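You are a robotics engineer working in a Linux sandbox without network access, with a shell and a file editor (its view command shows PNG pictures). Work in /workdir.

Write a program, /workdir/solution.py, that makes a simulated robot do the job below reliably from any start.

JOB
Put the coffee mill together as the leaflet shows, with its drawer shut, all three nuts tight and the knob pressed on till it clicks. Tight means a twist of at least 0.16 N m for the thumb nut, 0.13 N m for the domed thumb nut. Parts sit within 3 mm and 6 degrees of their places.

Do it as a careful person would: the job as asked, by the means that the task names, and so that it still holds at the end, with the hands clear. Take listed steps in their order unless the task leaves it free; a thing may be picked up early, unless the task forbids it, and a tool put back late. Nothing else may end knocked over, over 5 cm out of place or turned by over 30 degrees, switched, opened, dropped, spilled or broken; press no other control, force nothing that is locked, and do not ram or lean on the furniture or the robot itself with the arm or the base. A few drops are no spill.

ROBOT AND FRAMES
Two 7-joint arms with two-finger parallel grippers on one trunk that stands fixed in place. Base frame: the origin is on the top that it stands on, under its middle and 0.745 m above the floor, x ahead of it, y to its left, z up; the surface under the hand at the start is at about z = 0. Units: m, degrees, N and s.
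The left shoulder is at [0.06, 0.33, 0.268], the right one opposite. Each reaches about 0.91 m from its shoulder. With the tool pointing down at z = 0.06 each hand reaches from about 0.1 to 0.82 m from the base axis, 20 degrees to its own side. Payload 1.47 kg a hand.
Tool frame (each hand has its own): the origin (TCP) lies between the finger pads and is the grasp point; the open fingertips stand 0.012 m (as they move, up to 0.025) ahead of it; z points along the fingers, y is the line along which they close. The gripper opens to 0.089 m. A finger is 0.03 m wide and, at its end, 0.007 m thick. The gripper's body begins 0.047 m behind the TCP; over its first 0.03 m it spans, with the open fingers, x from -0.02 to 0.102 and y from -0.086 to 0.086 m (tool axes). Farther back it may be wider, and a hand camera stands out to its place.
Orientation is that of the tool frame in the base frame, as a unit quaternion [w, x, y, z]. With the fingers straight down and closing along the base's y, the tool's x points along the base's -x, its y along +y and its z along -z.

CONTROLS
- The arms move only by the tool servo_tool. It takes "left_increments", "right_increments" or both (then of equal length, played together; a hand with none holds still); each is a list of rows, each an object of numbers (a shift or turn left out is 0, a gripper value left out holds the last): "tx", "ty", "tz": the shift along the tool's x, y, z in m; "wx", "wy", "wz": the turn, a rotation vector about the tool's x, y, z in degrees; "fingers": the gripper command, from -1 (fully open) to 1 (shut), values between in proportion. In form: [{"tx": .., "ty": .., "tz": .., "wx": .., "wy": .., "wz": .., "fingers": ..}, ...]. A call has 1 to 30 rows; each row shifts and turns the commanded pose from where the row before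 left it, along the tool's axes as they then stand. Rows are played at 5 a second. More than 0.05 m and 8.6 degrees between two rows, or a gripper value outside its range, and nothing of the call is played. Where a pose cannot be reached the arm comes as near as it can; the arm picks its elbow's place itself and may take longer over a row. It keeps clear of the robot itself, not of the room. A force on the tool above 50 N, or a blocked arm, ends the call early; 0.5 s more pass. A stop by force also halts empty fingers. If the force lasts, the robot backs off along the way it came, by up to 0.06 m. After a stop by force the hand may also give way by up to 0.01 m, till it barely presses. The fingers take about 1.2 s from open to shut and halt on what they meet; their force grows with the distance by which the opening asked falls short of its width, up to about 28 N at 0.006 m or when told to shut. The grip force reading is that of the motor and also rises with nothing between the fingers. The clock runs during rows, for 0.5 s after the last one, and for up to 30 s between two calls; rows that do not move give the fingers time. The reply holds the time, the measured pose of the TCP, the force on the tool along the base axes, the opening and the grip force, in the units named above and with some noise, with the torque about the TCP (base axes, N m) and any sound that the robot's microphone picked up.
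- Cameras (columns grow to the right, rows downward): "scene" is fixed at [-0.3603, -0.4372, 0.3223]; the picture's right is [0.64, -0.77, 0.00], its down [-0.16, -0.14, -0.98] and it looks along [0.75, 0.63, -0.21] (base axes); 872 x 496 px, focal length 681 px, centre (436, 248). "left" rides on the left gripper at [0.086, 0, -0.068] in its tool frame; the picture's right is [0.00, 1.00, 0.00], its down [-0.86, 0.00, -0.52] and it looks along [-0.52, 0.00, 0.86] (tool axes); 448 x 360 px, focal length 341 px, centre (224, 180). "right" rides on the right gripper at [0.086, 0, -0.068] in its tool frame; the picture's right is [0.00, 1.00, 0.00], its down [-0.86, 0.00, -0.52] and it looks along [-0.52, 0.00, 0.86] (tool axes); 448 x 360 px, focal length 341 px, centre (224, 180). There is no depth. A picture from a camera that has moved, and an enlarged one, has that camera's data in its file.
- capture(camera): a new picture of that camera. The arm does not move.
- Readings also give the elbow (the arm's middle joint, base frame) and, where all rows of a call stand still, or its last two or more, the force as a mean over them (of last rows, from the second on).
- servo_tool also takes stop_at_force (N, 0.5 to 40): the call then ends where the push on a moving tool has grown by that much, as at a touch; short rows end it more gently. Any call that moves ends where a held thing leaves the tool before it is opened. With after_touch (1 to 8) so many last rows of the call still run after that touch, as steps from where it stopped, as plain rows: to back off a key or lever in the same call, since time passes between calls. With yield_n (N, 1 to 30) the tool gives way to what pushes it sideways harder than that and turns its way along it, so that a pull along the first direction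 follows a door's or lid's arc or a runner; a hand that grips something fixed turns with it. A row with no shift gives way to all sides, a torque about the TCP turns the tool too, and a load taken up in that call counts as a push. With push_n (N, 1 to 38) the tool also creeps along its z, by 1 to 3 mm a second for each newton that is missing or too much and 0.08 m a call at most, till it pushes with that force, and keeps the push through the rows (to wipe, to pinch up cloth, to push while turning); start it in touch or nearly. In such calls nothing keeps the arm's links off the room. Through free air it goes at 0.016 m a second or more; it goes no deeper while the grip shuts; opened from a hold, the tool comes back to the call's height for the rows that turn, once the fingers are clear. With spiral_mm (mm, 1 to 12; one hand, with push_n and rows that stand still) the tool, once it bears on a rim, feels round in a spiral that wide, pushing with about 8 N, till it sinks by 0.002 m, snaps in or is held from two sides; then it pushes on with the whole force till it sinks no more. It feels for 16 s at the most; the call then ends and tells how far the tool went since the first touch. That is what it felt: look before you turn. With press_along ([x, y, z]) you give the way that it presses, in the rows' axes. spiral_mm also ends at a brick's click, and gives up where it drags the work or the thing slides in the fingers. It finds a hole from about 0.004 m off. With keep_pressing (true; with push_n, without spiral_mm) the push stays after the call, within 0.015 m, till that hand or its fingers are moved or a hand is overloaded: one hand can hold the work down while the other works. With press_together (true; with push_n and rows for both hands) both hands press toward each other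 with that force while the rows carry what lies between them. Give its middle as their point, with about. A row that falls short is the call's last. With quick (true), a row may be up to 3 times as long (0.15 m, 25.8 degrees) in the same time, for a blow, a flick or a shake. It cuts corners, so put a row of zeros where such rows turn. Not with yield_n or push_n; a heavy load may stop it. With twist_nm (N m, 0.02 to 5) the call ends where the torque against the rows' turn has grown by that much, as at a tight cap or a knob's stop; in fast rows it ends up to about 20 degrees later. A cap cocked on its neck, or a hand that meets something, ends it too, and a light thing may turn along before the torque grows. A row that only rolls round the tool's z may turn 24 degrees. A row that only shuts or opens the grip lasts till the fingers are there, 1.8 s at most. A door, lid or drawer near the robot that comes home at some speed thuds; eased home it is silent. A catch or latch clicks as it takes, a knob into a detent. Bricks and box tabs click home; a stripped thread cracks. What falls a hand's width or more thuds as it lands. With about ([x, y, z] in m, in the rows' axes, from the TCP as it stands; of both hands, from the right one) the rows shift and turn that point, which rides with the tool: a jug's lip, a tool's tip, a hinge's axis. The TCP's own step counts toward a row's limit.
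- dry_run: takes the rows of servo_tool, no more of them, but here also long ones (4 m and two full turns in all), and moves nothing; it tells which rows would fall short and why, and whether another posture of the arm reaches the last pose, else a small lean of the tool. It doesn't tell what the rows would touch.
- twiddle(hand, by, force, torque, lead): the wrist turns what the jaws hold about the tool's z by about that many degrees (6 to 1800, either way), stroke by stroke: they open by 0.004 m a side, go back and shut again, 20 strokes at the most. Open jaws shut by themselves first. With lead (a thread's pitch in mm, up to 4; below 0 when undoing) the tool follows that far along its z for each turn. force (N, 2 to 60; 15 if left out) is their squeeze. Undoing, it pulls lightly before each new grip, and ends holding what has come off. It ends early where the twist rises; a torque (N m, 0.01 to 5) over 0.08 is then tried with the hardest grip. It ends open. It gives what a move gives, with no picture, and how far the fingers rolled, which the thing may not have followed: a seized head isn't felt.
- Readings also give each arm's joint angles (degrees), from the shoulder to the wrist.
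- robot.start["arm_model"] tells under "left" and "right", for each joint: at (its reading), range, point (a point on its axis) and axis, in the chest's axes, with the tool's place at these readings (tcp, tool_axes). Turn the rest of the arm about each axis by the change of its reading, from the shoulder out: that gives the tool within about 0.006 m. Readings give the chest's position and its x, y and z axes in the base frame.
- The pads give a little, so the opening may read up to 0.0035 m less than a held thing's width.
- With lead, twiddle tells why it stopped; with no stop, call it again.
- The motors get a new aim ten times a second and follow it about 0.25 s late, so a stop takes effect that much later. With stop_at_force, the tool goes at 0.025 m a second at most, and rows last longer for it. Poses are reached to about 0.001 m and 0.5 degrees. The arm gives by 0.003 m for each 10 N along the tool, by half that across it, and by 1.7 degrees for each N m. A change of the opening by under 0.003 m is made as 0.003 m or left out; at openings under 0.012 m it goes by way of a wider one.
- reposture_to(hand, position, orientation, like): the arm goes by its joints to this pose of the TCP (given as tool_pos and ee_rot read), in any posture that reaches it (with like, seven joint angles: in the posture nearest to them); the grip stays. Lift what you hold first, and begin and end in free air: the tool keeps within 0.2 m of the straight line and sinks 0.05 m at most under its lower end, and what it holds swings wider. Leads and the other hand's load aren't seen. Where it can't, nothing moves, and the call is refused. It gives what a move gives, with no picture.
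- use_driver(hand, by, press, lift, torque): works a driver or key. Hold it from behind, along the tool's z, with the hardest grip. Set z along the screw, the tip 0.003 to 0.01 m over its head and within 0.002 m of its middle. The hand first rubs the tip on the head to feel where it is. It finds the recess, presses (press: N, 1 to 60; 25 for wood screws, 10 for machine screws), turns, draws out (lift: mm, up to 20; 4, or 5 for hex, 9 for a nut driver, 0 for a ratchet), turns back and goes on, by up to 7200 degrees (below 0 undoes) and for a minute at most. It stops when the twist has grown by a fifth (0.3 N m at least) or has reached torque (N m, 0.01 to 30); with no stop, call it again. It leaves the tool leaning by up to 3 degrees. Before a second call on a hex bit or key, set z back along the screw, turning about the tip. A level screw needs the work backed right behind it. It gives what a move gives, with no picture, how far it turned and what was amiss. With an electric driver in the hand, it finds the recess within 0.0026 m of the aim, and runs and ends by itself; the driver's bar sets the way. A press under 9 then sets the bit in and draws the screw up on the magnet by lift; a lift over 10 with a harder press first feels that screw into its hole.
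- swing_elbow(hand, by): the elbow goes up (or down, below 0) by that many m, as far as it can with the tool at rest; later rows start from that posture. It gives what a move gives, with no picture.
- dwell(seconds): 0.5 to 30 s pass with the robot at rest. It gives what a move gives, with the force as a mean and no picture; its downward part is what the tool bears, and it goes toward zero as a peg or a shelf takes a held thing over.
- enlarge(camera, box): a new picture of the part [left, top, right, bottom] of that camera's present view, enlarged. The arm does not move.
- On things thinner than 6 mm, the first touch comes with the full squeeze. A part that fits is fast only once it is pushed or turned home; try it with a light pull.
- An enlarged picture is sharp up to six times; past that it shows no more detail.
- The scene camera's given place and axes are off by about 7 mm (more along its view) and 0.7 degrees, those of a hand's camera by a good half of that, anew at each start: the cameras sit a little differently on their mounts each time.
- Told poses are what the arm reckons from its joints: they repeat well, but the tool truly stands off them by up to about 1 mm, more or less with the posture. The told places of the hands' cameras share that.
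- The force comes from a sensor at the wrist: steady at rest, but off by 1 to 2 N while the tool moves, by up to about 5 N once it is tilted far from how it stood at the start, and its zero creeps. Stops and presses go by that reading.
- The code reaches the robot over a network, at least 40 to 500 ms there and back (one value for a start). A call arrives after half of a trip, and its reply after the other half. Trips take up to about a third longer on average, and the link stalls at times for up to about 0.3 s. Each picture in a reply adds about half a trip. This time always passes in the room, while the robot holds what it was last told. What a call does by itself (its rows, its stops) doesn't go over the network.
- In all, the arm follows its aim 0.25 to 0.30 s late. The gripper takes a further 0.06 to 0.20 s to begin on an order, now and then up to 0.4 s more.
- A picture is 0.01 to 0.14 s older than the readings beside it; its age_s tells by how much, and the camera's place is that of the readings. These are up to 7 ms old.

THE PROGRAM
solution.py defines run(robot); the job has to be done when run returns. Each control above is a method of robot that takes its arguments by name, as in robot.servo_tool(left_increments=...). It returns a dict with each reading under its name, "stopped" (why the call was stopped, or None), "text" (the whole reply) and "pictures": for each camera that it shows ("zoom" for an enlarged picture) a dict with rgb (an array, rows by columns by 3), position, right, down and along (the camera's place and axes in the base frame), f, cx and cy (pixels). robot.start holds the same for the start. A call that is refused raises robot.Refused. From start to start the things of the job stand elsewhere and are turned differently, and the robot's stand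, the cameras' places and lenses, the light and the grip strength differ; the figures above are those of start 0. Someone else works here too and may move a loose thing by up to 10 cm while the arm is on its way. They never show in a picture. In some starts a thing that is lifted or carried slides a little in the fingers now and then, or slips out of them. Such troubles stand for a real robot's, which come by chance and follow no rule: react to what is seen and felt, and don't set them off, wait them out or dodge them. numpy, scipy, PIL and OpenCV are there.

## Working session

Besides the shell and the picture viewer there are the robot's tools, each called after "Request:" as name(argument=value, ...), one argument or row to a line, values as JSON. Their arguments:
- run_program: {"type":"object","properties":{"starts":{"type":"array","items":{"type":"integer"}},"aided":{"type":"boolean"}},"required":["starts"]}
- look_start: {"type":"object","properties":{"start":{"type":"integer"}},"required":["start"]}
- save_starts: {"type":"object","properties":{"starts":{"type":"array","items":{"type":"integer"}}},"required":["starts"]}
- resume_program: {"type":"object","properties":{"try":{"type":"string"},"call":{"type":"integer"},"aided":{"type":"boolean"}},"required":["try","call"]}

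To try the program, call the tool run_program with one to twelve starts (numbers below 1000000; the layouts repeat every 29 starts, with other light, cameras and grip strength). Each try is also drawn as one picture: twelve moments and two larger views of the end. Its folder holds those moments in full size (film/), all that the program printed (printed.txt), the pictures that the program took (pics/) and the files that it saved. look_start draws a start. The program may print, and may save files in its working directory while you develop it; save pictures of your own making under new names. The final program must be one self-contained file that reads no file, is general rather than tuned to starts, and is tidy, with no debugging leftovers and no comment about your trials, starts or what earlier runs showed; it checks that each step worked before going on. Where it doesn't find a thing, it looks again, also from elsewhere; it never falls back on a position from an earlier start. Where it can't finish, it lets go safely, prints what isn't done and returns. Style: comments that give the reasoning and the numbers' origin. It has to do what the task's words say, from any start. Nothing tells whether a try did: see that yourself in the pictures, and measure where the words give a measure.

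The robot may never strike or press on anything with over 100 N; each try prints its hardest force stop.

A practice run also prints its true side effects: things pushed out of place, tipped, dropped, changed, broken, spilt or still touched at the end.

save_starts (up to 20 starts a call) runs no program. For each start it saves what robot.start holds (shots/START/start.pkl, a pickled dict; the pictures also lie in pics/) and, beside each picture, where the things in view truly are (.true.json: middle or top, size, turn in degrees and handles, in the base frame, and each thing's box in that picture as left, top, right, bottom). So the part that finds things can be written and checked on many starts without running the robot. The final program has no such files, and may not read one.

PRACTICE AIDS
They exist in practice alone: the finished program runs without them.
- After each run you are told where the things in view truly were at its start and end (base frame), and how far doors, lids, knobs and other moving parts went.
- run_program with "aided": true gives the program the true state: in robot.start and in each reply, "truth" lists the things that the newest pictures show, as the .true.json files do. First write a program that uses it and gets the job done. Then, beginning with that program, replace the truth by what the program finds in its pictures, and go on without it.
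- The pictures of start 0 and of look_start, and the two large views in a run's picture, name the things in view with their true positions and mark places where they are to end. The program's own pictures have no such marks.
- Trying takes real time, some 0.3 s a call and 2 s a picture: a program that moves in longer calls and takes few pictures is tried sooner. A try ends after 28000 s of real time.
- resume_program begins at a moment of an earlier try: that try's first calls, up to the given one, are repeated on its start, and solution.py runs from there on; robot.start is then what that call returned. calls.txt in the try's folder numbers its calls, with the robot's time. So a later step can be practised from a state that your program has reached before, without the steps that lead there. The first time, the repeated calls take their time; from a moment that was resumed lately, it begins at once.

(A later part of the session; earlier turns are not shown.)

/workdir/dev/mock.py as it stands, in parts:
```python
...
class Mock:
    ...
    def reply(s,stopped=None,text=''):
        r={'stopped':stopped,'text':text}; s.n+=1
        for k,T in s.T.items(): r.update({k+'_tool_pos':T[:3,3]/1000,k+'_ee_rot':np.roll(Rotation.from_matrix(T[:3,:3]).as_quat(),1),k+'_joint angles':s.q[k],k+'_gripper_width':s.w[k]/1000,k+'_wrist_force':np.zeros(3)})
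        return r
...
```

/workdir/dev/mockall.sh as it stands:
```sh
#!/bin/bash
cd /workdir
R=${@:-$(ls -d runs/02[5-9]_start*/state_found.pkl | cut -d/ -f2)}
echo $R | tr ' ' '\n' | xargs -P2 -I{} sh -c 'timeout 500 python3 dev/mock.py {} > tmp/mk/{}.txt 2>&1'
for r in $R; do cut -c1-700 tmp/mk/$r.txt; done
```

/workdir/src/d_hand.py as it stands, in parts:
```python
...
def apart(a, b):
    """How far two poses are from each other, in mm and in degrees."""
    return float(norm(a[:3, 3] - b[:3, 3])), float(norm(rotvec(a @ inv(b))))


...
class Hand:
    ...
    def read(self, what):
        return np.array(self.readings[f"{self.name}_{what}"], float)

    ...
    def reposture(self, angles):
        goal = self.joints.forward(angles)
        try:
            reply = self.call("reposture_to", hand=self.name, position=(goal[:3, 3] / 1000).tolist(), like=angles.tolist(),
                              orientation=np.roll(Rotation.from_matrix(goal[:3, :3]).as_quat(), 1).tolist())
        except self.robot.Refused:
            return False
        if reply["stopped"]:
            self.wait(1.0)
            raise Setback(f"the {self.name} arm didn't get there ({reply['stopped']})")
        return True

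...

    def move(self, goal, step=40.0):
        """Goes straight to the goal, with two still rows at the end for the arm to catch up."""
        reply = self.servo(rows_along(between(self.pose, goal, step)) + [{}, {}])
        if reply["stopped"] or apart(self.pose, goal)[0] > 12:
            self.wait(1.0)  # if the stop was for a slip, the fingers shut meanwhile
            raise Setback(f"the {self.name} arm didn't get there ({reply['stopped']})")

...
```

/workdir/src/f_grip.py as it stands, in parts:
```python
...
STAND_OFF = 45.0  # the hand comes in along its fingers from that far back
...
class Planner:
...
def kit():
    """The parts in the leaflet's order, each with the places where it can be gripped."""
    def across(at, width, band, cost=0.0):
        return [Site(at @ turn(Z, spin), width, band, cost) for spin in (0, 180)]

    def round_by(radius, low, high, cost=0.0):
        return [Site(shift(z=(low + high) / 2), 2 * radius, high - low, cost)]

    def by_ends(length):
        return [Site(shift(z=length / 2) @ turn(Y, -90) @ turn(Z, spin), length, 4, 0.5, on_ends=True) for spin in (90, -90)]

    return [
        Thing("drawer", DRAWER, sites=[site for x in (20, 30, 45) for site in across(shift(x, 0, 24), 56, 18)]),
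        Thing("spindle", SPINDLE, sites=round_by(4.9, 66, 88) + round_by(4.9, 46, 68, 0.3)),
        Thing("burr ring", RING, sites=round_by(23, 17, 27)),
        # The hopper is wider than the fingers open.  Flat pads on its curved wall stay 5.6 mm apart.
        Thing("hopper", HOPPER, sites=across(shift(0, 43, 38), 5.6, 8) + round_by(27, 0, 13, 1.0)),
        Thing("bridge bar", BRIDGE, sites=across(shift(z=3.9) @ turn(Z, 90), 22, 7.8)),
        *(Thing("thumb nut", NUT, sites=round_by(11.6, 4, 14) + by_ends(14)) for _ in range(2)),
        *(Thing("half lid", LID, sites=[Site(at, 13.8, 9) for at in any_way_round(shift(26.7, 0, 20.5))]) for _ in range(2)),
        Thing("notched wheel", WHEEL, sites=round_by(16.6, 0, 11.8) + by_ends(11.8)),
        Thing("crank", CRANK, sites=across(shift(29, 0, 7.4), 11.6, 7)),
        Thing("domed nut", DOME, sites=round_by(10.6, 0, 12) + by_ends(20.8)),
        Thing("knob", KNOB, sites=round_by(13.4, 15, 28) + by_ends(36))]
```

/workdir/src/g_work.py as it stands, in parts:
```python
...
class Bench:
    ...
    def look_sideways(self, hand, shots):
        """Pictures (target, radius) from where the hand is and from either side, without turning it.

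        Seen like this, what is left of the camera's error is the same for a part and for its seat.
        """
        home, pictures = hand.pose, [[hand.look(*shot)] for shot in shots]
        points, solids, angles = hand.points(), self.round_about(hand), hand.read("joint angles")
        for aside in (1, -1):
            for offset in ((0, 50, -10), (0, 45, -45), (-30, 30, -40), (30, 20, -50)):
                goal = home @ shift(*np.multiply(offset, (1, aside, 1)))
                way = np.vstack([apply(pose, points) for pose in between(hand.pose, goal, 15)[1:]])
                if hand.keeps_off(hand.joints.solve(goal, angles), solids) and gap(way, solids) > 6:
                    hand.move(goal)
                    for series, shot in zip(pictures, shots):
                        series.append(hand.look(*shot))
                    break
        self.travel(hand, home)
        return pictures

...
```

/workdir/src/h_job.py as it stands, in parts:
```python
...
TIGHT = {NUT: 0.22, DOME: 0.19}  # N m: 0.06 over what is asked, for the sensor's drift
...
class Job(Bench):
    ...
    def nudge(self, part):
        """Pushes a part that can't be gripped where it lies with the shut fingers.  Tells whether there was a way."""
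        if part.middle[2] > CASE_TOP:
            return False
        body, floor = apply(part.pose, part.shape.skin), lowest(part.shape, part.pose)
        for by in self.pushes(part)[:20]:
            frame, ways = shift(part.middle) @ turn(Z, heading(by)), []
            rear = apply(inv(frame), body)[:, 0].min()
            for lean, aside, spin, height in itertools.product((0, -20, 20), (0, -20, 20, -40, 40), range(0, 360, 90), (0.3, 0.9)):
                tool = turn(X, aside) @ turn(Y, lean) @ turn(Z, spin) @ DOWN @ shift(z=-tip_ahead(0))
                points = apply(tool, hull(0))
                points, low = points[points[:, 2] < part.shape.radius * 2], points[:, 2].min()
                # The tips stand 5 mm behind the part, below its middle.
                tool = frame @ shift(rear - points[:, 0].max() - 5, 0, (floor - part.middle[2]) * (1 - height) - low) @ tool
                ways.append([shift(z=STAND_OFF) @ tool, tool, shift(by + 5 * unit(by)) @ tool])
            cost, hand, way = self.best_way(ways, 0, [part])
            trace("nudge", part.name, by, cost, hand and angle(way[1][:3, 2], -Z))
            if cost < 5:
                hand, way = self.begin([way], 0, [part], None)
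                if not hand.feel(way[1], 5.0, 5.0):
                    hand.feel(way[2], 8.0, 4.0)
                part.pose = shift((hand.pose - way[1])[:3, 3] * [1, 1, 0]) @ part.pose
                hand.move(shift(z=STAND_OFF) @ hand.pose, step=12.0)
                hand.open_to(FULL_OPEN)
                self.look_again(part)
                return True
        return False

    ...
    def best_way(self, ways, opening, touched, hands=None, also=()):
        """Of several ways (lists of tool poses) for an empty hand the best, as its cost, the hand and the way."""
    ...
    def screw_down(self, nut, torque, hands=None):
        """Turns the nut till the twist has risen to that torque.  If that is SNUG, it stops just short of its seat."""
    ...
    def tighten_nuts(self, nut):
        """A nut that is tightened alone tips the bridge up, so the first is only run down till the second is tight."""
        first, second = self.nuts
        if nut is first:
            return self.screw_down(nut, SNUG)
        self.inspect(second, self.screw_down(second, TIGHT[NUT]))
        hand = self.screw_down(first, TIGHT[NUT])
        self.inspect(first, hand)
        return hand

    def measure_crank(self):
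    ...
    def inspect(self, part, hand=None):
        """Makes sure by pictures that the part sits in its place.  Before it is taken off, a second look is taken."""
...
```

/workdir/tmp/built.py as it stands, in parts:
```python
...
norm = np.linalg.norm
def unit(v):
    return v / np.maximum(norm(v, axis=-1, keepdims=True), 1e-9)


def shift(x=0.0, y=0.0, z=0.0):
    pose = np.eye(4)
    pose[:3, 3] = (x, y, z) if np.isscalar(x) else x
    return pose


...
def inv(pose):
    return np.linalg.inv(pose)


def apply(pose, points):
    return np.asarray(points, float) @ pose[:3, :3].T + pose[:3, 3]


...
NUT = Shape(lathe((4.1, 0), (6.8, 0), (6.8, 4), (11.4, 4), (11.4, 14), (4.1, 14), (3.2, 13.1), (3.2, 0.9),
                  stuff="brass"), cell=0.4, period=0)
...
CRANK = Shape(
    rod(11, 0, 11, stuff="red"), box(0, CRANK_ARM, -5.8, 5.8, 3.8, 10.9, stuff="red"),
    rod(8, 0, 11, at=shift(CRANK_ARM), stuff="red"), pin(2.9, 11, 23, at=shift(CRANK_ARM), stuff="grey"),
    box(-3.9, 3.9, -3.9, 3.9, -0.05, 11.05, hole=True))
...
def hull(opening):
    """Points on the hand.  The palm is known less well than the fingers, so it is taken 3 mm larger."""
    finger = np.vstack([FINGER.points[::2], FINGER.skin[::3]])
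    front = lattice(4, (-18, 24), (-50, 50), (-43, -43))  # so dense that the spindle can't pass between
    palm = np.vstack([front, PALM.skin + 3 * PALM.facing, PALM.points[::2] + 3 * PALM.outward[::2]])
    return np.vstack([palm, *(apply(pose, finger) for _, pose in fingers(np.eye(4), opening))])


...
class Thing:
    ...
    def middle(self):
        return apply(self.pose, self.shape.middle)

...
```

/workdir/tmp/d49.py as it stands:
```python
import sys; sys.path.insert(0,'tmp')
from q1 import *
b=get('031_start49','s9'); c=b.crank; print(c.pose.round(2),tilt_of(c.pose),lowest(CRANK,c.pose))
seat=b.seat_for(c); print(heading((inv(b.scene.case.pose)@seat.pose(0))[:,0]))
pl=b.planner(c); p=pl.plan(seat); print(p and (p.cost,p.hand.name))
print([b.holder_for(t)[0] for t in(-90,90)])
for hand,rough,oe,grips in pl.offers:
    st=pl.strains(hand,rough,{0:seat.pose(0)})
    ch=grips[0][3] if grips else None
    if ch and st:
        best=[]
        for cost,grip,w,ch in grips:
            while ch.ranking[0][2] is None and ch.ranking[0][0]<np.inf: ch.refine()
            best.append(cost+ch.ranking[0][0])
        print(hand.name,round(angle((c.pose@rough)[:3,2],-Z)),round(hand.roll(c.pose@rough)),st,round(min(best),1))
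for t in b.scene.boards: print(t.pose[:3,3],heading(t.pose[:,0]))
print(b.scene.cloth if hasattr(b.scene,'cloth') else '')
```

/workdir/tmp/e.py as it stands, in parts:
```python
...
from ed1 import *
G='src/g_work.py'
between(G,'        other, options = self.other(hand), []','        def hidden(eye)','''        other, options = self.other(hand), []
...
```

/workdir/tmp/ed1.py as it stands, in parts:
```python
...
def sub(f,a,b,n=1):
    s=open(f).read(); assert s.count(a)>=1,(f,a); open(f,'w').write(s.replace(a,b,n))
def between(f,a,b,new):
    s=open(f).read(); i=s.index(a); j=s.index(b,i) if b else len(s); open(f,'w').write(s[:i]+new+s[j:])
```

```bash
cd /workdir; cat src/e_find.py
```

```text
# ---------------------------------------------------------------------------------------------
# Finding things: colour suggests spots, a scan of the edges suggests poses there, and the pose
# that the pictures bear out best after fitting is taken.
# ---------------------------------------------------------------------------------------------
TABLE = ((60, 660), (-540, 660))  # the x and y that are searched: what the two hands reach
GRID = 4.0
CELLS = np.stack(np.meshgrid(*(np.arange(a, b, GRID) for a, b in TABLE), 0, indexing="ij"), -1)[:, :, 0]


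def best_views(pictures, point, blockers, count=4):
    """The pictures that show the point unhidden and most centrally."""
    around = point + 12.0 * np.array([X, -X, Y, -Y, Z])
    ranked = [(-p.shows(around, blockers).sum() + norm((p.project(point) - p.size / 2) / p.size), p) for p in pictures]
    return [p for rank, p in sorted(ranked, key=lambda r: r[0])[:count] if rank < -1]


def stuff_maps(pictures, height, blockers):
    """What the pictures say each cell of the table is made of, if it lies at that height."""
    points = (CELLS + height * Z).reshape(-1, 3)
    total, count = np.zeros((len(points), len(STUFFS)), np.float32), np.full(len(points), 0.5, np.float32)
    for picture in pictures:
        seen = picture.shows(points, blockers)
        total[seen] += picture.stuff_at(points[seen])
        count[seen] += 1
    return (total / count[:, None]).reshape(*CELLS.shape[:2], -1)


def anchor(shape):
    """The middle of a shape's coloured faces, which is what the maps show of it."""
    return shape.skin[shape.stuff != "wood"].mean(0)


def spots(shape, levels, count):
    """Where the maps hold the shape's colours, in its size, with other colours round about."""
    half = int(shape.radius / GRID) + 8
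    coloured, merit = shape.stuff != "wood", 0
    for spin in np.arange(0, shape.period or 1, 15):
        flat = apply(turn(Z, spin), shape.skin - anchor(shape))[:, :2]
        i, j = np.clip(np.rint(flat / GRID).astype(int) + half, 0, 2 * half).T
        stencils = {}
        for stuff in set(shape.stuff[coloured]):
            inside = np.zeros((2 * half + 1,) * 2, np.float32)
            inside[i[shape.stuff == stuff], j[shape.stuff == stuff]] = 1
            around = cv2.dilate(inside, np.ones((9, 9))) - cv2.dilate(inside, np.ones((3, 3)))
            stencils[STUFFS.index(stuff)] = np.sqrt(inside.sum()) * (inside / inside.sum() - around / around.sum())
        for maps in levels:
            merit = np.maximum(merit, sum(cv2.filter2D(maps[..., k], -1, s) for k, s in stencils.items()))
    # Parts lie on wood, so a spot amid cloth or beyond the table's edge counts for less.
    nearby = cv2.blur(levels[0], (2 * half + 5,) * 2)
    merit = merit * (nearby[..., 0] + 0.02) / (nearby.sum(-1) + 0.02)
    peaks = np.argwhere((merit == ndimage.maximum_filter(merit, 9)) & (merit > 0.1 * merit.max()))
    peaks = peaks[np.argsort(-merit[tuple(peaks.T)])[:count]]
    return peaks * GRID + [TABLE[0][0], TABLE[1][0]]


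def attitudes(shape, least, most):
    """The ways a shape may be turned, with its axis between so many degrees off the vertical."""
    step = np.clip(560 / shape.radius, 6, 24)  # about 10 mm at its far end
    spins = np.arange(0, shape.period, step) if shape.period else [0]
    tilt_step = 20 if shape.period else step
    for tilt in np.linspace(least, most, int(np.ceil((most - least) / tilt_step)) + 1):
        count = max(1, round(360 * np.sin(np.radians(tilt)) / tilt_step))
        for bearing, spin in itertools.product(np.arange(count) * 360 / count, spins):
            yield turn(Z, bearing) @ turn(Y, tilt) @ turn(Z, spin - bearing)


def lowest(shape, pose):
    return float((shape.points @ pose[2, :3]).min() + pose[2, 3])


def tilt_of(pose):
    return angle(pose[:3, 2], Z)


def guesses(shape, spot, pictures, tilts, blockers, reach=15.0, heights=(0, 19), count=4):
    """The likeliest poses of a shape that rests near the spot, on the table or on a board."""
    within = np.clip(shape.radius / 16, 1.8, 5)
    shifts = lattice(1.4 * within, (-reach, reach), (-reach, reach), heights)
    found = []
    for pose in attitudes(shape, *tilts):
        x, y, _ = apply(pose, anchor(shape))
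        pose = shift(spot[0] - x, spot[1] - y, -lowest(shape, pose)) @ pose
        merit = scan(shape, pose, shifts, pictures, within, blockers)
        found.append((merit.max(), shift(shifts[merit.argmax()]) @ pose))
    found.sort(key=lambda f: -f[0])
    return [pose for _, pose in found[:count]]


def belief(shape, pose, pictures, blockers):
    """How well edges and colours bear a pose out: true ones get over 0.5, false ones well under."""
    if lowest(shape, pose) < -4:
        return 0.0
    colour = min(1.0, colour_match(shape, pose, pictures, blockers) / 0.4)
    return agreement(shape, pose, pictures, blockers) * colour


def settle(shape, poses, pictures, blockers, slack=None):
    """Fits the shape from each of the poses, and gives the best belief with its pose."""
    reaches = (5, 3.5, 2.5, 2, 1.5, 1.2, 0.8, 0.6)[0 if shape.radius > 40 else 2:]
    fitted = [fit(shape, pose, pictures, reaches, slack, blockers) for pose in poses]
    return max(((belief(shape, pose, pictures, blockers), pose) for pose in fitted), key=lambda f: f[0])


FLAT = (10, 10, 1, 0.2, 0.2, 10)  # slack for what stands flat on the table


def find_flat(shape, pictures, blockers, spins, count):
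    """For big things that colour doesn't give away: poses from a scan of the whole table, the best first."""
    shifts = lattice(11, *((a - 360, b - 360) for a, b in TABLE), (0, 0))
    poses = [shift(360, 360) @ turn(Z, spin) for spin in spins]
    merit = np.array([scan(shape, pose, shifts, pictures, 7, most=50) for pose in poses])
    found = []
    for _ in range(count):
        turned, moved = np.unravel_index(merit.argmax(), merit.shape)
        alike = np.abs(wrap(np.subtract(spins, spins[turned]), 180)) < 40
        merit[np.ix_(alike, norm(shifts - shifts[moved], axis=1) < 100)] = -1
        pose = fit(shape, shift(shifts[moved]) @ poses[turned], pictures, (9, 6, 4), FLAT, blockers)
        # Long edges fit anywhere along their length, so it is slid both ways till the others fit too.
        for axis in (0, 1, 0):
            slides = np.outer(np.arange(-180, 181, 3), pose[:3, axis])
            pose = shift(slides[scan(shape, pose, slides, pictures, 3, blockers, 200).argmax()]) @ pose
        pose = fit(shape, pose, pictures, (5, 3, 2, 1.5), FLAT, blockers)
        found.append((agreement(shape, pose, pictures, blockers, 1.0), pose))
    return sorted(found, key=lambda f: -f[0])


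def overlap(shape, pose, solids):
    """How deep the shape would reach into other things."""
    points = apply(pose, shape.skin)
    return -min((other.distance(apply(inv(at), points)).min() for other, at in solids), default=0.0)


def ribs_up(ring, pictures):
    """Whether the ribs inside the burr ring, which belong in its lower half, are in the upper one."""
    t = np.radians(np.arange(0, 360, 1.5))
    ripples = []
    for z in (8, 20):
        points, steps = apply(ring, np.c_[18.6 * np.cos(t), 18.6 * np.sin(t), np.full(len(t), z)]), [0.0]
        for picture in pictures:
            seen = picture.shows(points, [(RING, ring)])
            grey = sample(log_colour(picture.rgb)[..., 0], picture.project(points)[None])[0]
            steps += list(np.abs(grey - (np.roll(grey, 4) + np.roll(grey, -4)) / 2)[seen])
        ripples.append(np.median(steps))
    return ripples[1] > 1.5 * ripples[0]


def levelled(shape, pose, pictures, blockers):
    """The pose with the part's axis plumb or level, as it is on a flat top, if the pictures allow for that."""
    axis, tilt = pose[:3, 2], tilt_of(pose)
    if not shape.period and shape.radius < 30 and abs(tilt - 90) < 25:
        # Seen from the side, the outline of a short round part hardly shows which end is nearer.
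        to = unit(axis * [1, 1, 0])
    elif min(tilt, 180 - tilt) < max(1.2, 80 / shape.radius):
        to = Z * np.sign(axis[2])
    else:
        return pose
    level = spun(pose, apply(pose, shape.middle), swing(axis, to))
    level = fit(shape, level, pictures, (1.2, 0.8, 0.6, 0.5), (5, 5, 5, 0.01, 0.01, 10), blockers)
    loss = agreement(shape, pose, pictures, blockers) - agreement(shape, level, pictures, blockers)
    return level if loss < 0.06 else pose


def recognise(shape, spot, pictures, tilts, blockers, heights=(0, 19)):
    """The belief in the shape's best pose near that spot, and that pose."""
    if not pictures:
        return 0.0, None
    reach = 15 if shape.radius < 50 else 22
    sure, pose = settle(shape, guesses(shape, spot, pictures, tilts, blockers, reach, heights), pictures, blockers)
    pose = levelled(shape, pose, pictures, blockers) if sure > 0.4 else pose
    if shape in (RING, BRIDGE, WHEEL):
        # Their outlines are the same either way up, and only for the ring does it matter.
        over = shift(shape.middle) @ turn(X, 180) @ shift(-shape.middle)
        pose = pose @ over if tilt_of(pose) > 90 else pose
        pose = pose @ over if shape is RING and ribs_up(pose, pictures) else pose
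    return (sure if overlap(shape, pose, blockers) < 4 else 0.0), pose


def footprint(shape, pose, margin):
    """The cells of the table that a thing covers."""
    cells = np.rint((apply(pose, shape.skin)[:, :2] - CELLS[0, 0, :2]) / GRID).astype(int)
    cells = cells[((cells >= 0) & (cells < CELLS.shape[:2])).all(1)]
    free = np.ones(CELLS.shape[:2], np.uint8)
    free[tuple(cells.T)] = 0
    return cv2.distanceTransform(free, cv2.DIST_L2, 3) <= margin / GRID


class Thing:
    def __init__(self, name, shape, pose=None, sites=()):
        self.name, self.shape, self.pose, self.sites = name, shape, pose, sites
        self.due = None      # its place in the mill's frame, once it is on the mill
        self.done = False    # whether its step is finished and checked
        self.missed_at = None
        self.failures = []   # the tool poses (with their hands) at which taking or fitting it failed

    @property
    def middle(self):
        return apply(self.pose, self.shape.middle)

    def lose(self):
        self.missed_at, self.pose, self.due = self.middle, None, None


class Scene:
    """What is known to stand where."""

    SURE = 0.55  # in close pictures, true poses get 0.6 to 0.9, and a wrong shape hardly 0.5

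    def __init__(self, parts, shoulders):
        self.case, self.leaflet = Thing("case", CASE), Thing("leaflet", LEAFLET)
        self.parts, self.boards = parts, []
        self.fixtures = [Thing("robot", FOOT, np.eye(4))] + [Thing("robot", ARM_BASE, shift(*s[:2])) for s in shoulders]
        self.bare = np.zeros(CELLS.shape[:2], bool)

    def blockers(self, *but):
        things = (self.case, self.leaflet, *self.fixtures, *self.parts)
        return [(t.shape, t.pose) for t in things if t.pose is not None and t not in but]

    def solids(self, *but):
        wall = [] if self.leaflet.pose is None else [(WALL, shift(self.leaflet.pose[0, 3] + LEAFLET_DEPTH))]
        return self.blockers(*but) + [(t.shape, t.pose) for t in self.boards] + wall

    @property
    def mill(self):
        return [self.case] + [part for part in self.parts if part.due is not None]

    def is_bare(self, point):
        cell = np.rint((point - CELLS[0, 0])[:2] / GRID).astype(int)
        return bool((0 <= cell).all() and (cell < self.bare.shape).all() and self.bare[tuple(cell)])

    def rested(self, shape, pose):
        """Pictures give heights to about 1 mm, so a part is taken to touch the board or table that it is that near."""
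        points = apply(pose, shape.points)
        above = min([points[:, 2].min()] + [board.shape.exact(apply(inv(board.pose), points)).min() for board in self.boards])
        return shift(z=-above) @ pose if abs(above) < 2.5 else pose

    def move_mill(self, pose):
        for part in self.mill[1:]:
            part.pose = pose @ inv(self.case.pose) @ part.pose
        self.case.pose = pose

    def find_case(self, pictures):
        best = (0.35, None)
        for spot in spots(CASE, [stuff_maps(pictures, CASE_TOP, ())], 4):
            views = best_views(pictures, np.r_[spot, CASE_TOP], (), 5)
            if views and best[0] < self.SURE:
                poses = guesses(CASE, spot, views, (0, 0), (), 28, (CASE.low[2],) * 2, 8)
                best = max(best, settle(CASE, poses, views, (), FLAT), key=lambda f: f[0])
        if best[1] is not None:
            self.move_mill(best[1])
        return best[1] is not None

    def find_surroundings(self, pictures):
        sure, pose = find_flat(LEAFLET, pictures, self.blockers(self.leaflet), range(-24, 25, 3), 4)[0]
        if sure < 0.3:
            raise Setback("the leaflet wasn't found")
        self.leaflet.pose = pose
        blockers, self.boards, tops = self.blockers(), [], [HOLDER, BATTENS]
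        for sure, pose in find_flat(BOARD, pictures, blockers, range(-90, 90, 6), 10):
            if tops and sure > 0.35 and all(norm(pose[:2, 3] - board.pose[:2, 3]) > 235 for board in self.boards):
                # What stands on a board tells which of the two it is, and which way round.
                kinds = [(top, pose @ turn(Z, spin)) for top in tops for spin in (0, 180)]
                top, pose = max(kinds, key=lambda kind: agreement(*kind, pictures, blockers, 1.5))
                tops.remove(top)
                self.boards += [Thing("board", BOARD, pose), Thing("stand", top, pose)]
        # Cloth, the room beyond the table and whatever wasn't seen don't look like wood.  Thin streaks are glare.
        other = cv2.blur(stuff_maps(pictures, 5, blockers)[..., STUFFS.index("wood")], (3, 3)) < 0.4
        self.bare = ~ndimage.binary_opening(other, np.ones((6, 6))) & (CELLS[..., 0] < self.leaflet.pose[0, 3] + 60)

    def find_parts(self, pictures, look_closer):
        """Looks for the parts whose places aren't known.

        What stands upright and plain to see is taken first, which leaves few spots for the rest.
        """
        levels = [stuff_maps(pictures, height, self.blockers()) for height in (8, 20, 32)]

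        def account_for(shape, pose):
            for maps in levels:
                maps[footprint(shape, pose, 8)] = 0

        for blocker in self.blockers():
            account_for(*blocker)
        for tilts, count in (((0, 0), 3), ((0, 40), 5), ((50, 180), 3)):
            for part in sorted((p for p in self.parts if p.pose is None), key=lambda p: -p.shape.radius):
                shape = part.shape
                # A round part has few ways to lie, so all of them are tried early.
                ways = (0, 180) if not shape.period and (shape.radius < 30 or tilts[1]) else tilts
                for spot in spots(shape, levels, count):
                    blockers, point = self.blockers(), np.r_[spot, 15]
                    if not tilts[1]:
                        sure, pose = recognise(shape, spot, best_views(pictures, point, blockers), ways, blockers)
                        if sure < 0.5:
                            continue
                        point = apply(pose, shape.middle)
                    sure, pose = recognise(shape, spot, look_closer(point, shape.radius + 14), ways, blockers)
                    trace("candidate", part.name, spot, ways, round(sure, 2))
                    if sure > self.SURE - 0.07 * (shape.radius > 50):  # a large outline fits less by chance
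                        part.pose = self.rested(shape, pose)
                        account_for(shape, pose)
                        self.bare |= footprint(shape, pose, 10)
                        break

    def free_spots(self, part, keep_off):
        """Level places on bare wood with room for the part and a hand, the nearest first."""
        def covered(solids, margin):
            return np.any([footprint(*solid, margin) for solid in solids] or [~self.bare & self.bare], axis=0)

        on_board = covered([(t.shape, t.pose) for t in self.boards], 6)
        level = ndimage.binary_erosion(on_board, iterations=3) | ~on_board
        big = [solid for solid in self.blockers(part) if solid[0].radius > 90] + keep_off
        small = [solid for solid in self.solids(part) if solid[0] is not BOARD]
        room = GRID * ndimage.distance_transform_edt(np.pad(self.bare & level & ~covered(small, 8) & ~covered(big, 50), 1))
        lack = np.maximum(part.shape.radius + 40 - room[1:-1, 1:-1], 0)
        cost = np.where(lack < 35, lack / 10, np.inf) + norm(CELLS - part.middle, axis=-1) / 200
        cost += norm(CELLS - self.case.pose[:3, 3], axis=-1) / 200
        found = []
        while len(found) < 6 and cost.min() < np.inf:
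            cell = np.unravel_index(cost.argmin(), cost.shape)
            found.append(CELLS[cell] + on_board[cell] * BOARD_TOP * Z)
            cost[norm(CELLS - CELLS[cell], axis=-1) < 90] = np.inf
        return found
```

```bash
cd /workdir; cat src/c_vision.py; sed -n 62,76p runs/031_start45/printed.txt | cut -c1-150; cd runs/031_start45; python3 ../../tmp/m2.py 1 1.0 v17.jpg v24.jpg
```

```text
# ---------------------------------------------------------------------------------------------
# Pictures, and fitting a shape's edges to them.
# ---------------------------------------------------------------------------------------------
# Log colour (brightness, red less green, green less blue) as measured against the table's wood,
# which takes out the light and the camera's cast: the mean, then the spread.  Glare draws every
# colour toward grey, hence the paler entries; shade deepens the case's brown.
COLOURS = (("wood", (-0.2, 0.0, 0.0), (0.5, 0.04, 0.06)),
           ("grey", (-0.2, -0.19, -0.27), (0.8, 0.06, 0.08)), ("grey", (-0.4, -0.08, -0.15), (0.4, 0.04, 0.05)),
           ("brown", (-0.55, 0.19, 0.0), (0.45, 0.06, 0.1)), ("brown", (-0.15, 0.05, -0.15), (0.3, 0.06, 0.05)),
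           ("brown", (-1.45, 0.33, 0.3), (0.3, 0.08, 0.1)),
           ("brass", (-0.3, 0.04, 0.48), (0.5, 0.08, 0.16)),
           ("copper", (-0.6, 0.34, 0.22), (0.4, 0.08, 0.08)),
           ("red", (-0.5, 0.58, -0.17), (0.5, 0.18, 0.09)),
           ("ebony", (-1.2, 0.07, -0.08), (0.25, 0.08, 0.08)))
STUFFS = list(dict.fromkeys(name for name, _, _ in COLOURS))


def log_colour(rgb):
    r, g, b = cv2.split(np.log(cv2.GaussianBlur(rgb.astype(np.float32), (0, 0), 1.0) + 10))
    return np.dstack([(r + g + b) / 3, r - g, g - b])


def wood_colour(pictures):
    """Most of what the survey shows is wood, apart from the fingers in the lowest third."""
    return np.median(np.concatenate([log_colour(p.rgb)[:220:4, ::4].reshape(-1, 3) for p in pictures]), axis=0)


def told_pose(told):
    pose = shift(np.array(told["position"]) * 1000.0)
    pose[:3, :3] = Rotation.from_matrix(np.column_stack([told["right"], told["down"], told["along"]])).as_matrix()
    return pose


class Picture:
    FAINT = 0.02  # the least step in log colour per pixel that counts as an edge, above the grain

    def __init__(self, told, tool, mount, blockers=(), wood=None):
        self.rgb, self.f, self.wood = told["rgb"], float(told["f"]), wood
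        self.centre = np.array([told["cx"], told["cy"]], float) - 0.5
        self.size = np.array(self.rgb.shape[1::-1])
        self.told, self.tool, self.blockers = told_pose(told), tool, list(blockers)
        self.set_mount(mount)
        self.fields = {}

    def set_mount(self, mount):
        """`mount` is where the camera truly sits, in the frame of its told place."""
        self.pose = self.told @ mount
        self.eye = self.pose[:3, 3]

    def project(self, points):
        p = (np.asarray(points, float) - self.eye) @ self.pose[:3, :3]
        return p[..., :2] * (self.f / np.maximum(p[..., 2:], 1.0)) + self.centre

    def scale(self, point):
        """Pixels per mm at that point."""
        return self.f / max((point - self.eye) @ self.pose[:3, 2], 1.0)

    def hidden(self, points, blockers=()):
        hidden = np.zeros(len(points), bool)
        for shape, pose in (*self.blockers, *blockers):
            back, index = inv(pose), np.flatnonzero(~hidden)
            hidden[index] = shape.hides(apply(back, points[index]), apply(back, self.eye))
        return hidden

    def shows(self, points, blockers=()):
        pixels = self.project(points)
        seen = ((pixels > 2) & (pixels < self.size - 3)).all(1)
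        seen[seen] = ~self.hidden(points[seen], blockers)
        return seen

    def edge_field(self):
        """Squared colour gradient as two channels with the angle doubled, so that its sign drops out.

        Logarithms make it independent of the light; hue steps count extra because shadows have none.
        """
        if "edge" not in self.fields:
            r, g, b = cv2.split(np.log(self.rgb.astype(np.float32) + 14))
            total = 0
            for channel, blur in (((r + g + b) / 3, 0.8), (1.6 * (r - g), 1.2), (1.2 * (g - b), 1.2)):
                smooth = cv2.GaussianBlur(channel, (0, 0), blur)
                du, dv = (cv2.Scharr(smooth, -1, *order, scale=1 / 32) for order in ((1, 0), (0, 1)))
                total = total + np.dstack([du * du - dv * dv, 2 * du * dv])
            self.fields["edge"] = total
        return self.fields["edge"]

    def stuff_at(self, points):
        """For each point, how likely its pixel shows each of the STUFFS."""
        if "stuff" not in self.fields:
            colour = log_colour(self.rgb) - self.wood
            # Each picture has its own exposure, so brightness is taken against the wood in it.
            wooden = np.abs(colour[..., 1:]).max(-1) < 0.07
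            colour[..., 0] -= np.median(colour[wooden, 0]) if wooden.mean() > 0.05 else 0
            odds = np.zeros(colour.shape[:2] + (len(STUFFS),), np.float32)
            for name, mean, spread in COLOURS:
                off = (colour - np.float32(mean)) / np.float32(spread)
                odds[..., STUFFS.index(name)] += np.exp(-0.5 * (off * off).sum(-1))
            self.fields["stuff"] = np.uint8(255 * odds / (odds.sum(-1, keepdims=True) + 0.003))
        u, v = np.clip(np.rint(self.project(points)), 0, self.size - 1).astype(int).T
        return self.fields["stuff"][v, u] / 255

    def edge_maps(self, spread):
        """For eight directions, how clear an edge lies within `spread` pixels, less the clutter round it."""
        if spread not in self.fields:
            field, maps = self.edge_field(), []
            disc = cv2.getStructuringElement(cv2.MORPH_ELLIPSE, (2 * spread - 1,) * 2)
            for t in np.arange(8) * np.pi / 4:
                along = np.maximum(field @ np.float32([np.cos(t), np.sin(t)]), 0)
                clear = along / (np.hypot(*cv2.split(field)) + self.FAINT ** 2)
                near = cv2.GaussianBlur(cv2.dilate(clear ** 2, disc), (0, 0), 0.5 * spread)
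                maps.append(100 * (near - 0.7 * cv2.blur(near, (10 * spread + 1,) * 2)))
            self.fields[spread] = np.int8(maps)
        return self.fields[spread]


def sample(image, pixels):
    pixels = np.asarray(pixels, np.float32)
    flat = np.clip(pixels.reshape(-1, pixels.shape[-2], 2), -9, 9999)
    values = cv2.remap(image, flat, None, cv2.INTER_LINEAR)
    return values.reshape(pixels.shape[:-1] + image.shape[2:])


def outline(shape, pose, picture, most, blockers=()):
    """A shape's edge points that the picture shows: in space, as pixels, and the edges' normals."""
    index = shape.edges(apply(inv(pose), picture.eye), most)
    points = apply(pose, shape.points[index])
    seen = picture.shows(points + 0.5 * shape.outward[index] @ pose[:3, :3].T, blockers)
    points, along = points[seen], shape.along[index[seen]] @ pose[:3, :3].T
    pixels = picture.project(points)
    return points, pixels, unit(picture.project(points + 0.1 * along) - pixels)[:, ::-1] * [1, -1]


def match(shape, pose, picture, reach, most=400, blockers=()):
    """Looks across each of the shape's edges for an edge in the picture, up to `reach` mm away.

    Gives the points, the direction in space in which each was sought, how far off the picture's
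    edge lies (mm) and how clear it is (0 to 1).
    """
    points, pixels, normal = outline(shape, pose, picture, most, blockers)
    if len(points) < 5:
        return np.zeros((0, 3)), np.zeros((0, 3)), np.zeros(0), np.zeros(0)
    scale = picture.f / ((points - picture.eye) @ picture.pose[:3, 2])
    span = max(reach * np.median(scale), 2.5)
    steps = np.arange(-np.ceil(span) - 1, np.ceil(span) + 1.1, 0.5)
    line = pixels[:, None] + steps[:, None] * normal[:, None]
    side = normal[:, None, ::-1] * [1.5, -1.5]
    field = sum(sample(picture.edge_field(), line + k * side) for k in (-1, 0, 1)) / 3
    u, v = normal.T[:, :, None]
    strength = np.sqrt(np.maximum(field[..., 0] * (u * u - v * v) + field[..., 1] * 2 * u * v, 0))
    before, here, after = strength[:, :-2], strength[:, 1:-1], strength[:, 2:]
    clear = here ** 2 / (here ** 2 + picture.FAINT ** 2) * ((here >= before) & (here > after))
    merit = clear * here ** 0.3 * np.exp(-(steps[1:-1] / span) ** 2)
    best = np.arange(len(points)), merit.argmax(1)
    bend = np.minimum(before[best] - 2 * here[best] + after[best], -1e-9)
    offset = steps[1:-1][best[1]] + 0.25 * np.clip((before[best] - after[best]) / bend, -2, 2)
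    axes = picture.pose[:3, :3]
    slant = ((pixels - picture.centre) * normal).sum(1) / picture.f
    return points, normal @ axes[:, :2].T - np.outer(slant, axes[:, 2]), offset / scale, clear[best]


def solve(rows, offsets, weights, prior, pull, tolerance):
    """Least squares in which offsets well beyond `tolerance` lose their say."""
    step = np.zeros(rows.shape[1])
    for k in (2.0, 1.4, 1.0, 1.0):
        w = weights / (1 + ((offsets - rows @ step) / (k * tolerance)) ** 2) ** 2
        step = np.linalg.solve(rows.T @ (rows * w[:, None]) + prior, rows.T @ (w * offsets) + pull)
    return step


def motion_rows(points, directions, about):
    """How far each point moves along its direction per mm of shift and per degree of turn."""
    return np.hstack([directions, np.radians(np.cross(points - about, directions))])


def fit(shape, pose, pictures, reaches=(3, 2, 1.2, 0.8, 0.6), slack=None, blockers=(), axes=np.eye(3)):
    """Moves the shape till its edges lie on the pictures' edges.

    `slack` says how far (mm and degrees, in `axes`) it may be expected to lie from the given pose.
    """
    first = pose
    scaled = np.kron(np.eye(2), axes) / np.array(slack or (10, 10, 10, 20, 20, 20), float)
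    prior = scaled @ scaled.T
    for reach in reaches:
        middle = apply(pose, shape.middle)
        found = [match(shape, pose, p, reach, 300, blockers) for p in pictures]
        points, directions, offsets, clear = map(np.concatenate, zip(*found))
        if len(points) < 10:
            break
        back = np.r_[apply(first, shape.middle) - middle, rotvec(first @ inv(pose))]
        # Neighbouring points err alike, so each counts as a measurement good to twice the reach.
        step = solve(motion_rows(points, directions, middle), offsets, clear / (2 * reach) ** 2,
                     prior, prior @ back, 0.4 * reach)
        pose = shift(step[:3]) @ spun(pose, middle, step[3:])
    return pose


def agreement(shape, pose, pictures, blockers=(), within=0.4):
    """The share of the shape's edges that the pictures bear out."""
    marks = []
    for picture in pictures:
        _, _, offsets, clear = match(shape, pose, picture, 1.5 * within, 300, blockers)
        limit = max(within, 1.0 / picture.scale(apply(pose, shape.middle)))
        marks.append(clear * np.exp(-0.5 * (offsets / limit) ** 2))
    marks = np.concatenate(marks)
    return float(marks.sum() / max(len(marks), 30))


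def scan(shape, pose, shifts, pictures, within, blockers=(), most=60):
    """For each shift of the pose, how well the pictures have edges within so many mm of the shape's."""
    total, count = np.zeros(len(shifts)), np.zeros(len(shifts))
    for picture in pictures:
        index = shape.edges(apply(inv(pose), picture.eye), most)
        points = apply(pose, shape.points[index])
        free = ~picture.hidden(points, blockers)
        points, along = points[free], shape.along[index[free]] @ pose[:3, :3].T
        du, dv = (picture.project(points + 0.1 * along) - picture.project(points)).T
        layer = np.rint(np.arctan2(du, -dv) / (np.pi / 8)).astype(np.int32) % 8
        axes, (width, height) = picture.pose[:3, :3], picture.size
        x, y, z = np.float32((points - picture.eye) @ axes).T[:, None] + np.float32(shifts @ axes).T[:, :, None]
        scale = np.float32(picture.f) / np.maximum(z, 1)
        u, v = (np.int32(w * scale + np.float32(c + 0.5)) for w, c in zip((x, y), picture.centre))
        inside = (u > 1) & (u < width - 2) & (v > 1) & (v < height - 2)
        depth = max(norm(apply(pose, shape.middle) - picture.eye), 1.0)
        maps = picture.edge_maps(max(1, int(round(within * picture.f / depth))))
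        total += (maps.take((layer * height + v) * width + u, mode="clip") * inside).sum(1)
        count += inside.sum(1)
    # The half view added below keeps a pose from winning by a few points at a picture's border.
    return total / 100 / (count + most / 2)


def rough_mount(tips):
    """Where a hand's camera sits to a millimetre or two, from pictures of its fingers (pose, picture)."""
    mount = np.eye(4)
    for step, span in ((1.5, 15), (0.7, 3)):
        shifts = lattice(step, *[(-span, span)] * 3)
        merit = 0
        for pose, picture in tips:
            picture.set_mount(mount)
            merit += scan(TIP, pose, -shifts @ picture.pose[:3, :3].T, [picture], 0.7 * step)
        mount = mount @ shift(shifts[merit.argmax()])
    return mount


def calibrate(mount, case, of_case, tips):
    """Refines the mount: views of the case from all round pin down its axes, the fingers its place."""
    # The case stands flat on the table; the mount is off by some 4 mm and 0.4 degrees.
    prior = np.diag(1 / np.array([10, 10, 0.05, 0.05, 0.05, 5, 6, 6, 6, 0.5, 0.5, 0.5]) ** 2)
    first = case = shift(*case[:2, 3]) @ turn(Z, heading(case[:, 0]))
    for reach in (6, 4, 3, 2, 1.5, 1.2, 1, 0.8):
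        rows, offsets, weights = [], [], []
        middle = apply(case, CASE.middle)
        for shape, pose, picture in [(CASE, case, p) for p in of_case] + [(TIP, *tip) for tip in tips]:
            picture.set_mount(mount)
            axes = picture.pose[:3, :3]
            points, directions, offset, clear = match(shape, pose, picture, min(reach, 6 if shape is CASE else 1), 500)
            rows.append(np.hstack([motion_rows(points, directions, middle) * (shape is CASE),
                                   -motion_rows((points - picture.eye) @ axes, directions @ axes, 0)]))
            offsets.append(offset)
            weights.append(clear / (2 * reach) ** 2)
        back = np.r_[apply(first, CASE.middle) - middle, rotvec(first @ inv(case)), -mount[:3, 3], -rotvec(mount)]
        step = solve(*map(np.concatenate, (rows, offsets, weights)), prior, prior @ back, 0.4 * reach)
        case = shift(step[:3]) @ spun(case, middle, step[3:6])
        mount = mount @ shift(step[6:9]) @ turn(step[9:])
    for picture in of_case:
        picture.set_mount(mount)
    return case, mount


def colour_match(shape, pose, pictures, blockers=()):
    """The share of the shape's faces that the pictures show in the right colour.  Wood proves nothing."""
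    index = np.flatnonzero(shape.stuff != "wood")[:400]
    normals = shape.facing[index] @ pose[:3, :3].T
    points = apply(pose, shape.skin[index]) + shape.cell * normals
    stuff = np.array([STUFFS.index(name) for name in shape.stuff[index]])
    right = total = 0.0
    for picture in pictures:
        weight = np.maximum((unit(picture.eye - points) * normals).sum(1), 0)
        weight *= picture.shows(points, [(shape, pose), *blockers])
        right += weight @ picture.stuff_at(points)[np.arange(len(points)), stuff]
        total += weight.sum()
    return right / max(total, 1.0)
#322 in hand 0.91 [ 0.2  0.1 -0.1] [-0.2 -0.2  0.2] [v18]
Trying again, as the burr ring slipped out of the fingers.
#336 case 0.8 [0.3 0.5 0.3] 0.23 [v19]
#341 on mill burr ring [313.5  82.3 170.3] 0.09 [v20]
#346 on mill burr ring [390.3 -35.9 126.5] 0.16 [v21]
#350 on mill burr ring [364.9 -78.2 138.2] 0.11 [v22]
#354 on mill burr ring [345. -35.  74.] 0.0 [v23]
#361 candidate burr ring [312.  96.] (0, 0) 0.81 
#361 to seat burr ring 3.2 tilt 30 
#361 plan burr ring left 3.2 tilt 30 grip [-0.4  0.  42.7] 14 
#370 before pick 0.92 [ 0.3 -0.4  0.8] 0.0 [v24]
#378 gripped False 45.8 46 [ 0.4  0.4 -0.2] 
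#379 in hand 0.94 [ 0.4  0.2 -0.1] [ 0.1 -0.1  0.1] [v25]
#383 in hand 0.95 [-0.1 -0.   0.2] [ 0.  0. -0.] [v26]
#395 case 0.89 [-0.7 -0.9  0.2] -0.15 [v27]
```

View /workdir/tmp/m.png

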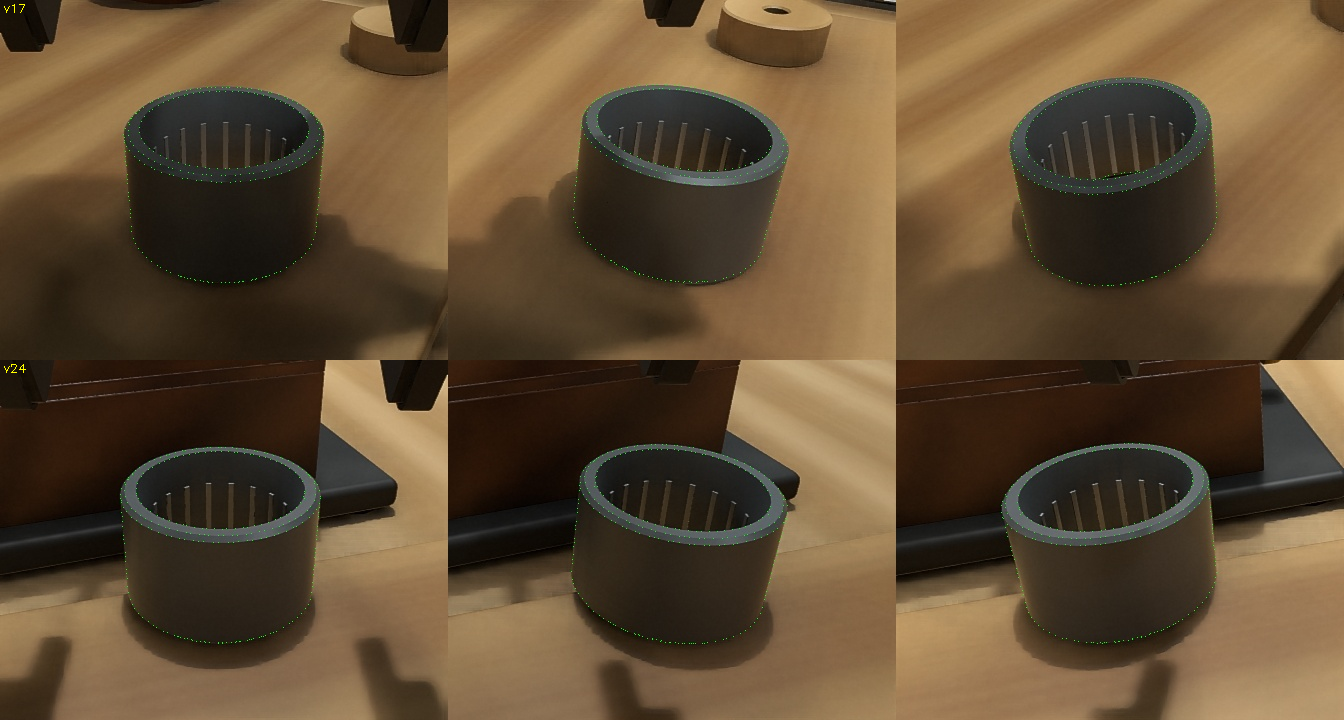

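```bash
cd /workdir; cp -r src tmp/src_ctx11a; python3 - <<'EOF'
import sys; sys.path.insert(0,'tmp')
from ed1 import *
sub('src/f_grip.py','''        Thing("crank", CRANK, sites=across(shift(29, 0, 7.4), 11.6, 7)),
''','''        Thing("crank", CRANK, sites=across(shift(29, 0, 7.4), 11.6, 7) + across(shift(55, 0, 7.4), 11.6, 7, 1.0)
              + across(shift(z=5.5), 22, 11, 1.5)),
''')
sub('src/h_job.py','''            rear = apply(inv(frame), body)[:, 0].min()
''','''            ahead = apply(inv(frame), body)
''')
sub('src/h_job.py','''                points = apply(tool, hull(0))
                points, low = points[points[:, 2] < part.shape.radius * 2], points[:, 2].min()
                # The tips stand 5 mm behind the part, below its middle.
                tool = frame @ shift(rear - points[:, 0].max() - 5, 0, (floor - part.middle[2]) * (1 - height) - low) @ tool
                ways.append([shift(z=STAND_OFF) @ tool, tool, shift(by + 5 * unit(by)) @ tool])
''','''                # The tips are below the part's middle, and start 5 mm behind where they would meet it.
                tool = shift(z=(floor - part.middle[2]) * (1 - height) - apply(tool, hull(0))[:, 2].min()) @ tool
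                points = apply(tool, hull(0))
                far, nearest = KDTree(points[:, 1:]).query(ahead[:, 1:], 8)
                if (far < 2.5).any():
                    tool = frame @ shift((ahead[:, :1] - points[nearest, 0])[far < 4].min() - 5) @ tool
                    ways.append([shift(z=STAND_OFF) @ tool, tool, shift(by + 5 * unit(by)) @ tool])
''')
sub('src/d_hand.py','''        except self.robot.Refused:
            return False
        if reply["stopped"]:''','''        except self.robot.Refused:
            # A wide swing strays farther from the straight line than is allowed, while its halves don't.
            now = self.read("joint angles")
            return norm(angles - now) > 80 and self.reposture((now + angles) / 2) and self.reposture(angles)
        if reply["stopped"]:''')
sub('src/d_hand.py','''    def move(self, goal, step=40.0):''','''    def move(self, goal, step=40.0, within=12.0):''')
sub('src/d_hand.py','''apart(self.pose, goal)[0] > 12:''','''apart(self.pose, goal)[0] > within:''')
sub('src/g_work.py','''                    hand.move(goal)
                    for series''','''                    hand.move(goal, within=np.inf)  # a picture is as good from wherever the arm gets to
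                    for series''')
EOF
python3 dev/lint.py; python3 tmp/d49.py 2>&1 | sed -n 5,7p;  FH=400 dev/mockall.sh 027_start12 031_start49 | cut -c1-500
```

```text
2572 lines
-89.99999999999999
(np.float64(4.481444446671466), 'right')
[2.1002231529349067, 2.111710794815454]
027_start12
   [48s] nudge drawer [38. 65.  0.] 1.2 44.0 | nudge drawer [38. 65.  0.] 0.2 20.0 | to seat drawer 6.8 tilt 30 | plan drawer left 6.8 tilt 30 grip [24.  0. 43.]
   [4s] to seat domed nut 2.5 tilt 0 | plan domed nut right 2.5 tilt 0 | holding 2.0 right 18.5
   [6s] setting down [223. -29.  24.] 90.0 7.6 | plan knob left 0.9 tilt 15 | to seat knob 3.2 tilt 60 | plan knob right 3.2 tilt 30
   -> done calls 539 cpu 107 {'room': (90, 'right', 'start'), 'arms': (199, 'right', 'thumb nut')}
031_start49
   [5s] to seat drawer 0.5 tilt 15 | plan drawer left 0.5 tilt 15 grip [28.  0. 30.]
   [20s] to seat burr ring 3.2 tilt 30 | plan burr ring left 3.2 tilt 30
   [4s] to seat domed nut 2.1 tilt 0 | plan domed nut right 2.1 tilt 0 | holding 2.1 right 18.5
   -> done calls 499 cpu 73 {'room': (90, 'right', 'start'), 'arms': (203, 'left', 'crank')}
```

```bash
cd /workdir; python3 - <<'EOF'
import sys; sys.path.insert(0,'tmp')
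from ed1 import *
between('src/h_job.py','''                # The tips are below the part's middle''','''            cost, hand, way = self.best_way(ways, 0, [part])''','''                # The tips are below the part's middle, and start 5 mm behind all of it that lies in their lane.
                tool = shift(z=(floor - part.middle[2]) * (1 - height) - apply(tool, hull(0))[:, 2].min()) @ tool
                points = apply(tool, hull(0))
                x, y, _ = points[points[:, 2] < ahead[:, 2].max() + 3].T
                lane = ahead[(y.min() - 4 < ahead[:, 1]) & (ahead[:, 1] < y.max() + 4)]
                tool = frame @ shift(lane[:, 0].min(initial=0) - x.max() - 5) @ tool
                ways.append([shift(z=STAND_OFF) @ tool, tool, shift(by + 5 * unit(by)) @ tool])
''')
sub('src/h_job.py','''        self.inspect(second, self.screw_down(second, TIGHT[NUT]))
        hand = self.screw_down(first, TIGHT[NUT])
        self.inspect(first, hand)
        return hand
''','''        self.screw_down(second, TIGHT[NUT])
        self.inspect(first, self.screw_down(first, TIGHT[NUT]))
        return self.screw_down(second, TIGHT[NUT])  # the first may have taken some of its load
''')
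EOF
python3 dev/lint.py; FH=400 dev/mockall.sh 027_start12 027_start6 | cut -c1-500; echo '{"all":{"limit":6500,"inrow":6,"most":18}}' > dev/cfg.json
```

```text
2571 lines
027_start12
   [43s] nudge drawer [38. 65.  0.] 2.2 44.0 | nudge drawer [38. 65.  0.] 0.2 20.0 | to seat drawer 6.8 tilt 30 | plan drawer left 6.8 tilt 30 grip [24.  0. 43.]
   [4s] to seat domed nut 2.5 tilt 0 | plan domed nut right 2.5 tilt 0 | holding 2.0 right 18.5
   [6s] setting down [223. -29.  24.] 90.0 7.6 | plan knob left 0.9 tilt 15 | to seat knob 3.2 tilt 60 | plan knob right 3.2 tilt 30
   -> done calls 547 cpu 98 {'room': (90, 'right', 'start'), 'arms': (199, 'right', 'thumb nut')}
027_start6
   [6s] to seat drawer 1.1 tilt 15 | plan drawer left 1.1 tilt 15 grip [28.  0. 30.]
   [8s] nudge knob [-19.  72.   0.] 0.3 20.0 | to seat knob 3.5 tilt 45 | plan knob right 3.5 tilt 45
   -> done calls 506 cpu 71 {'room': (90, 'right', 'start'), 'arms': (187, 'right', 'crank')}
```

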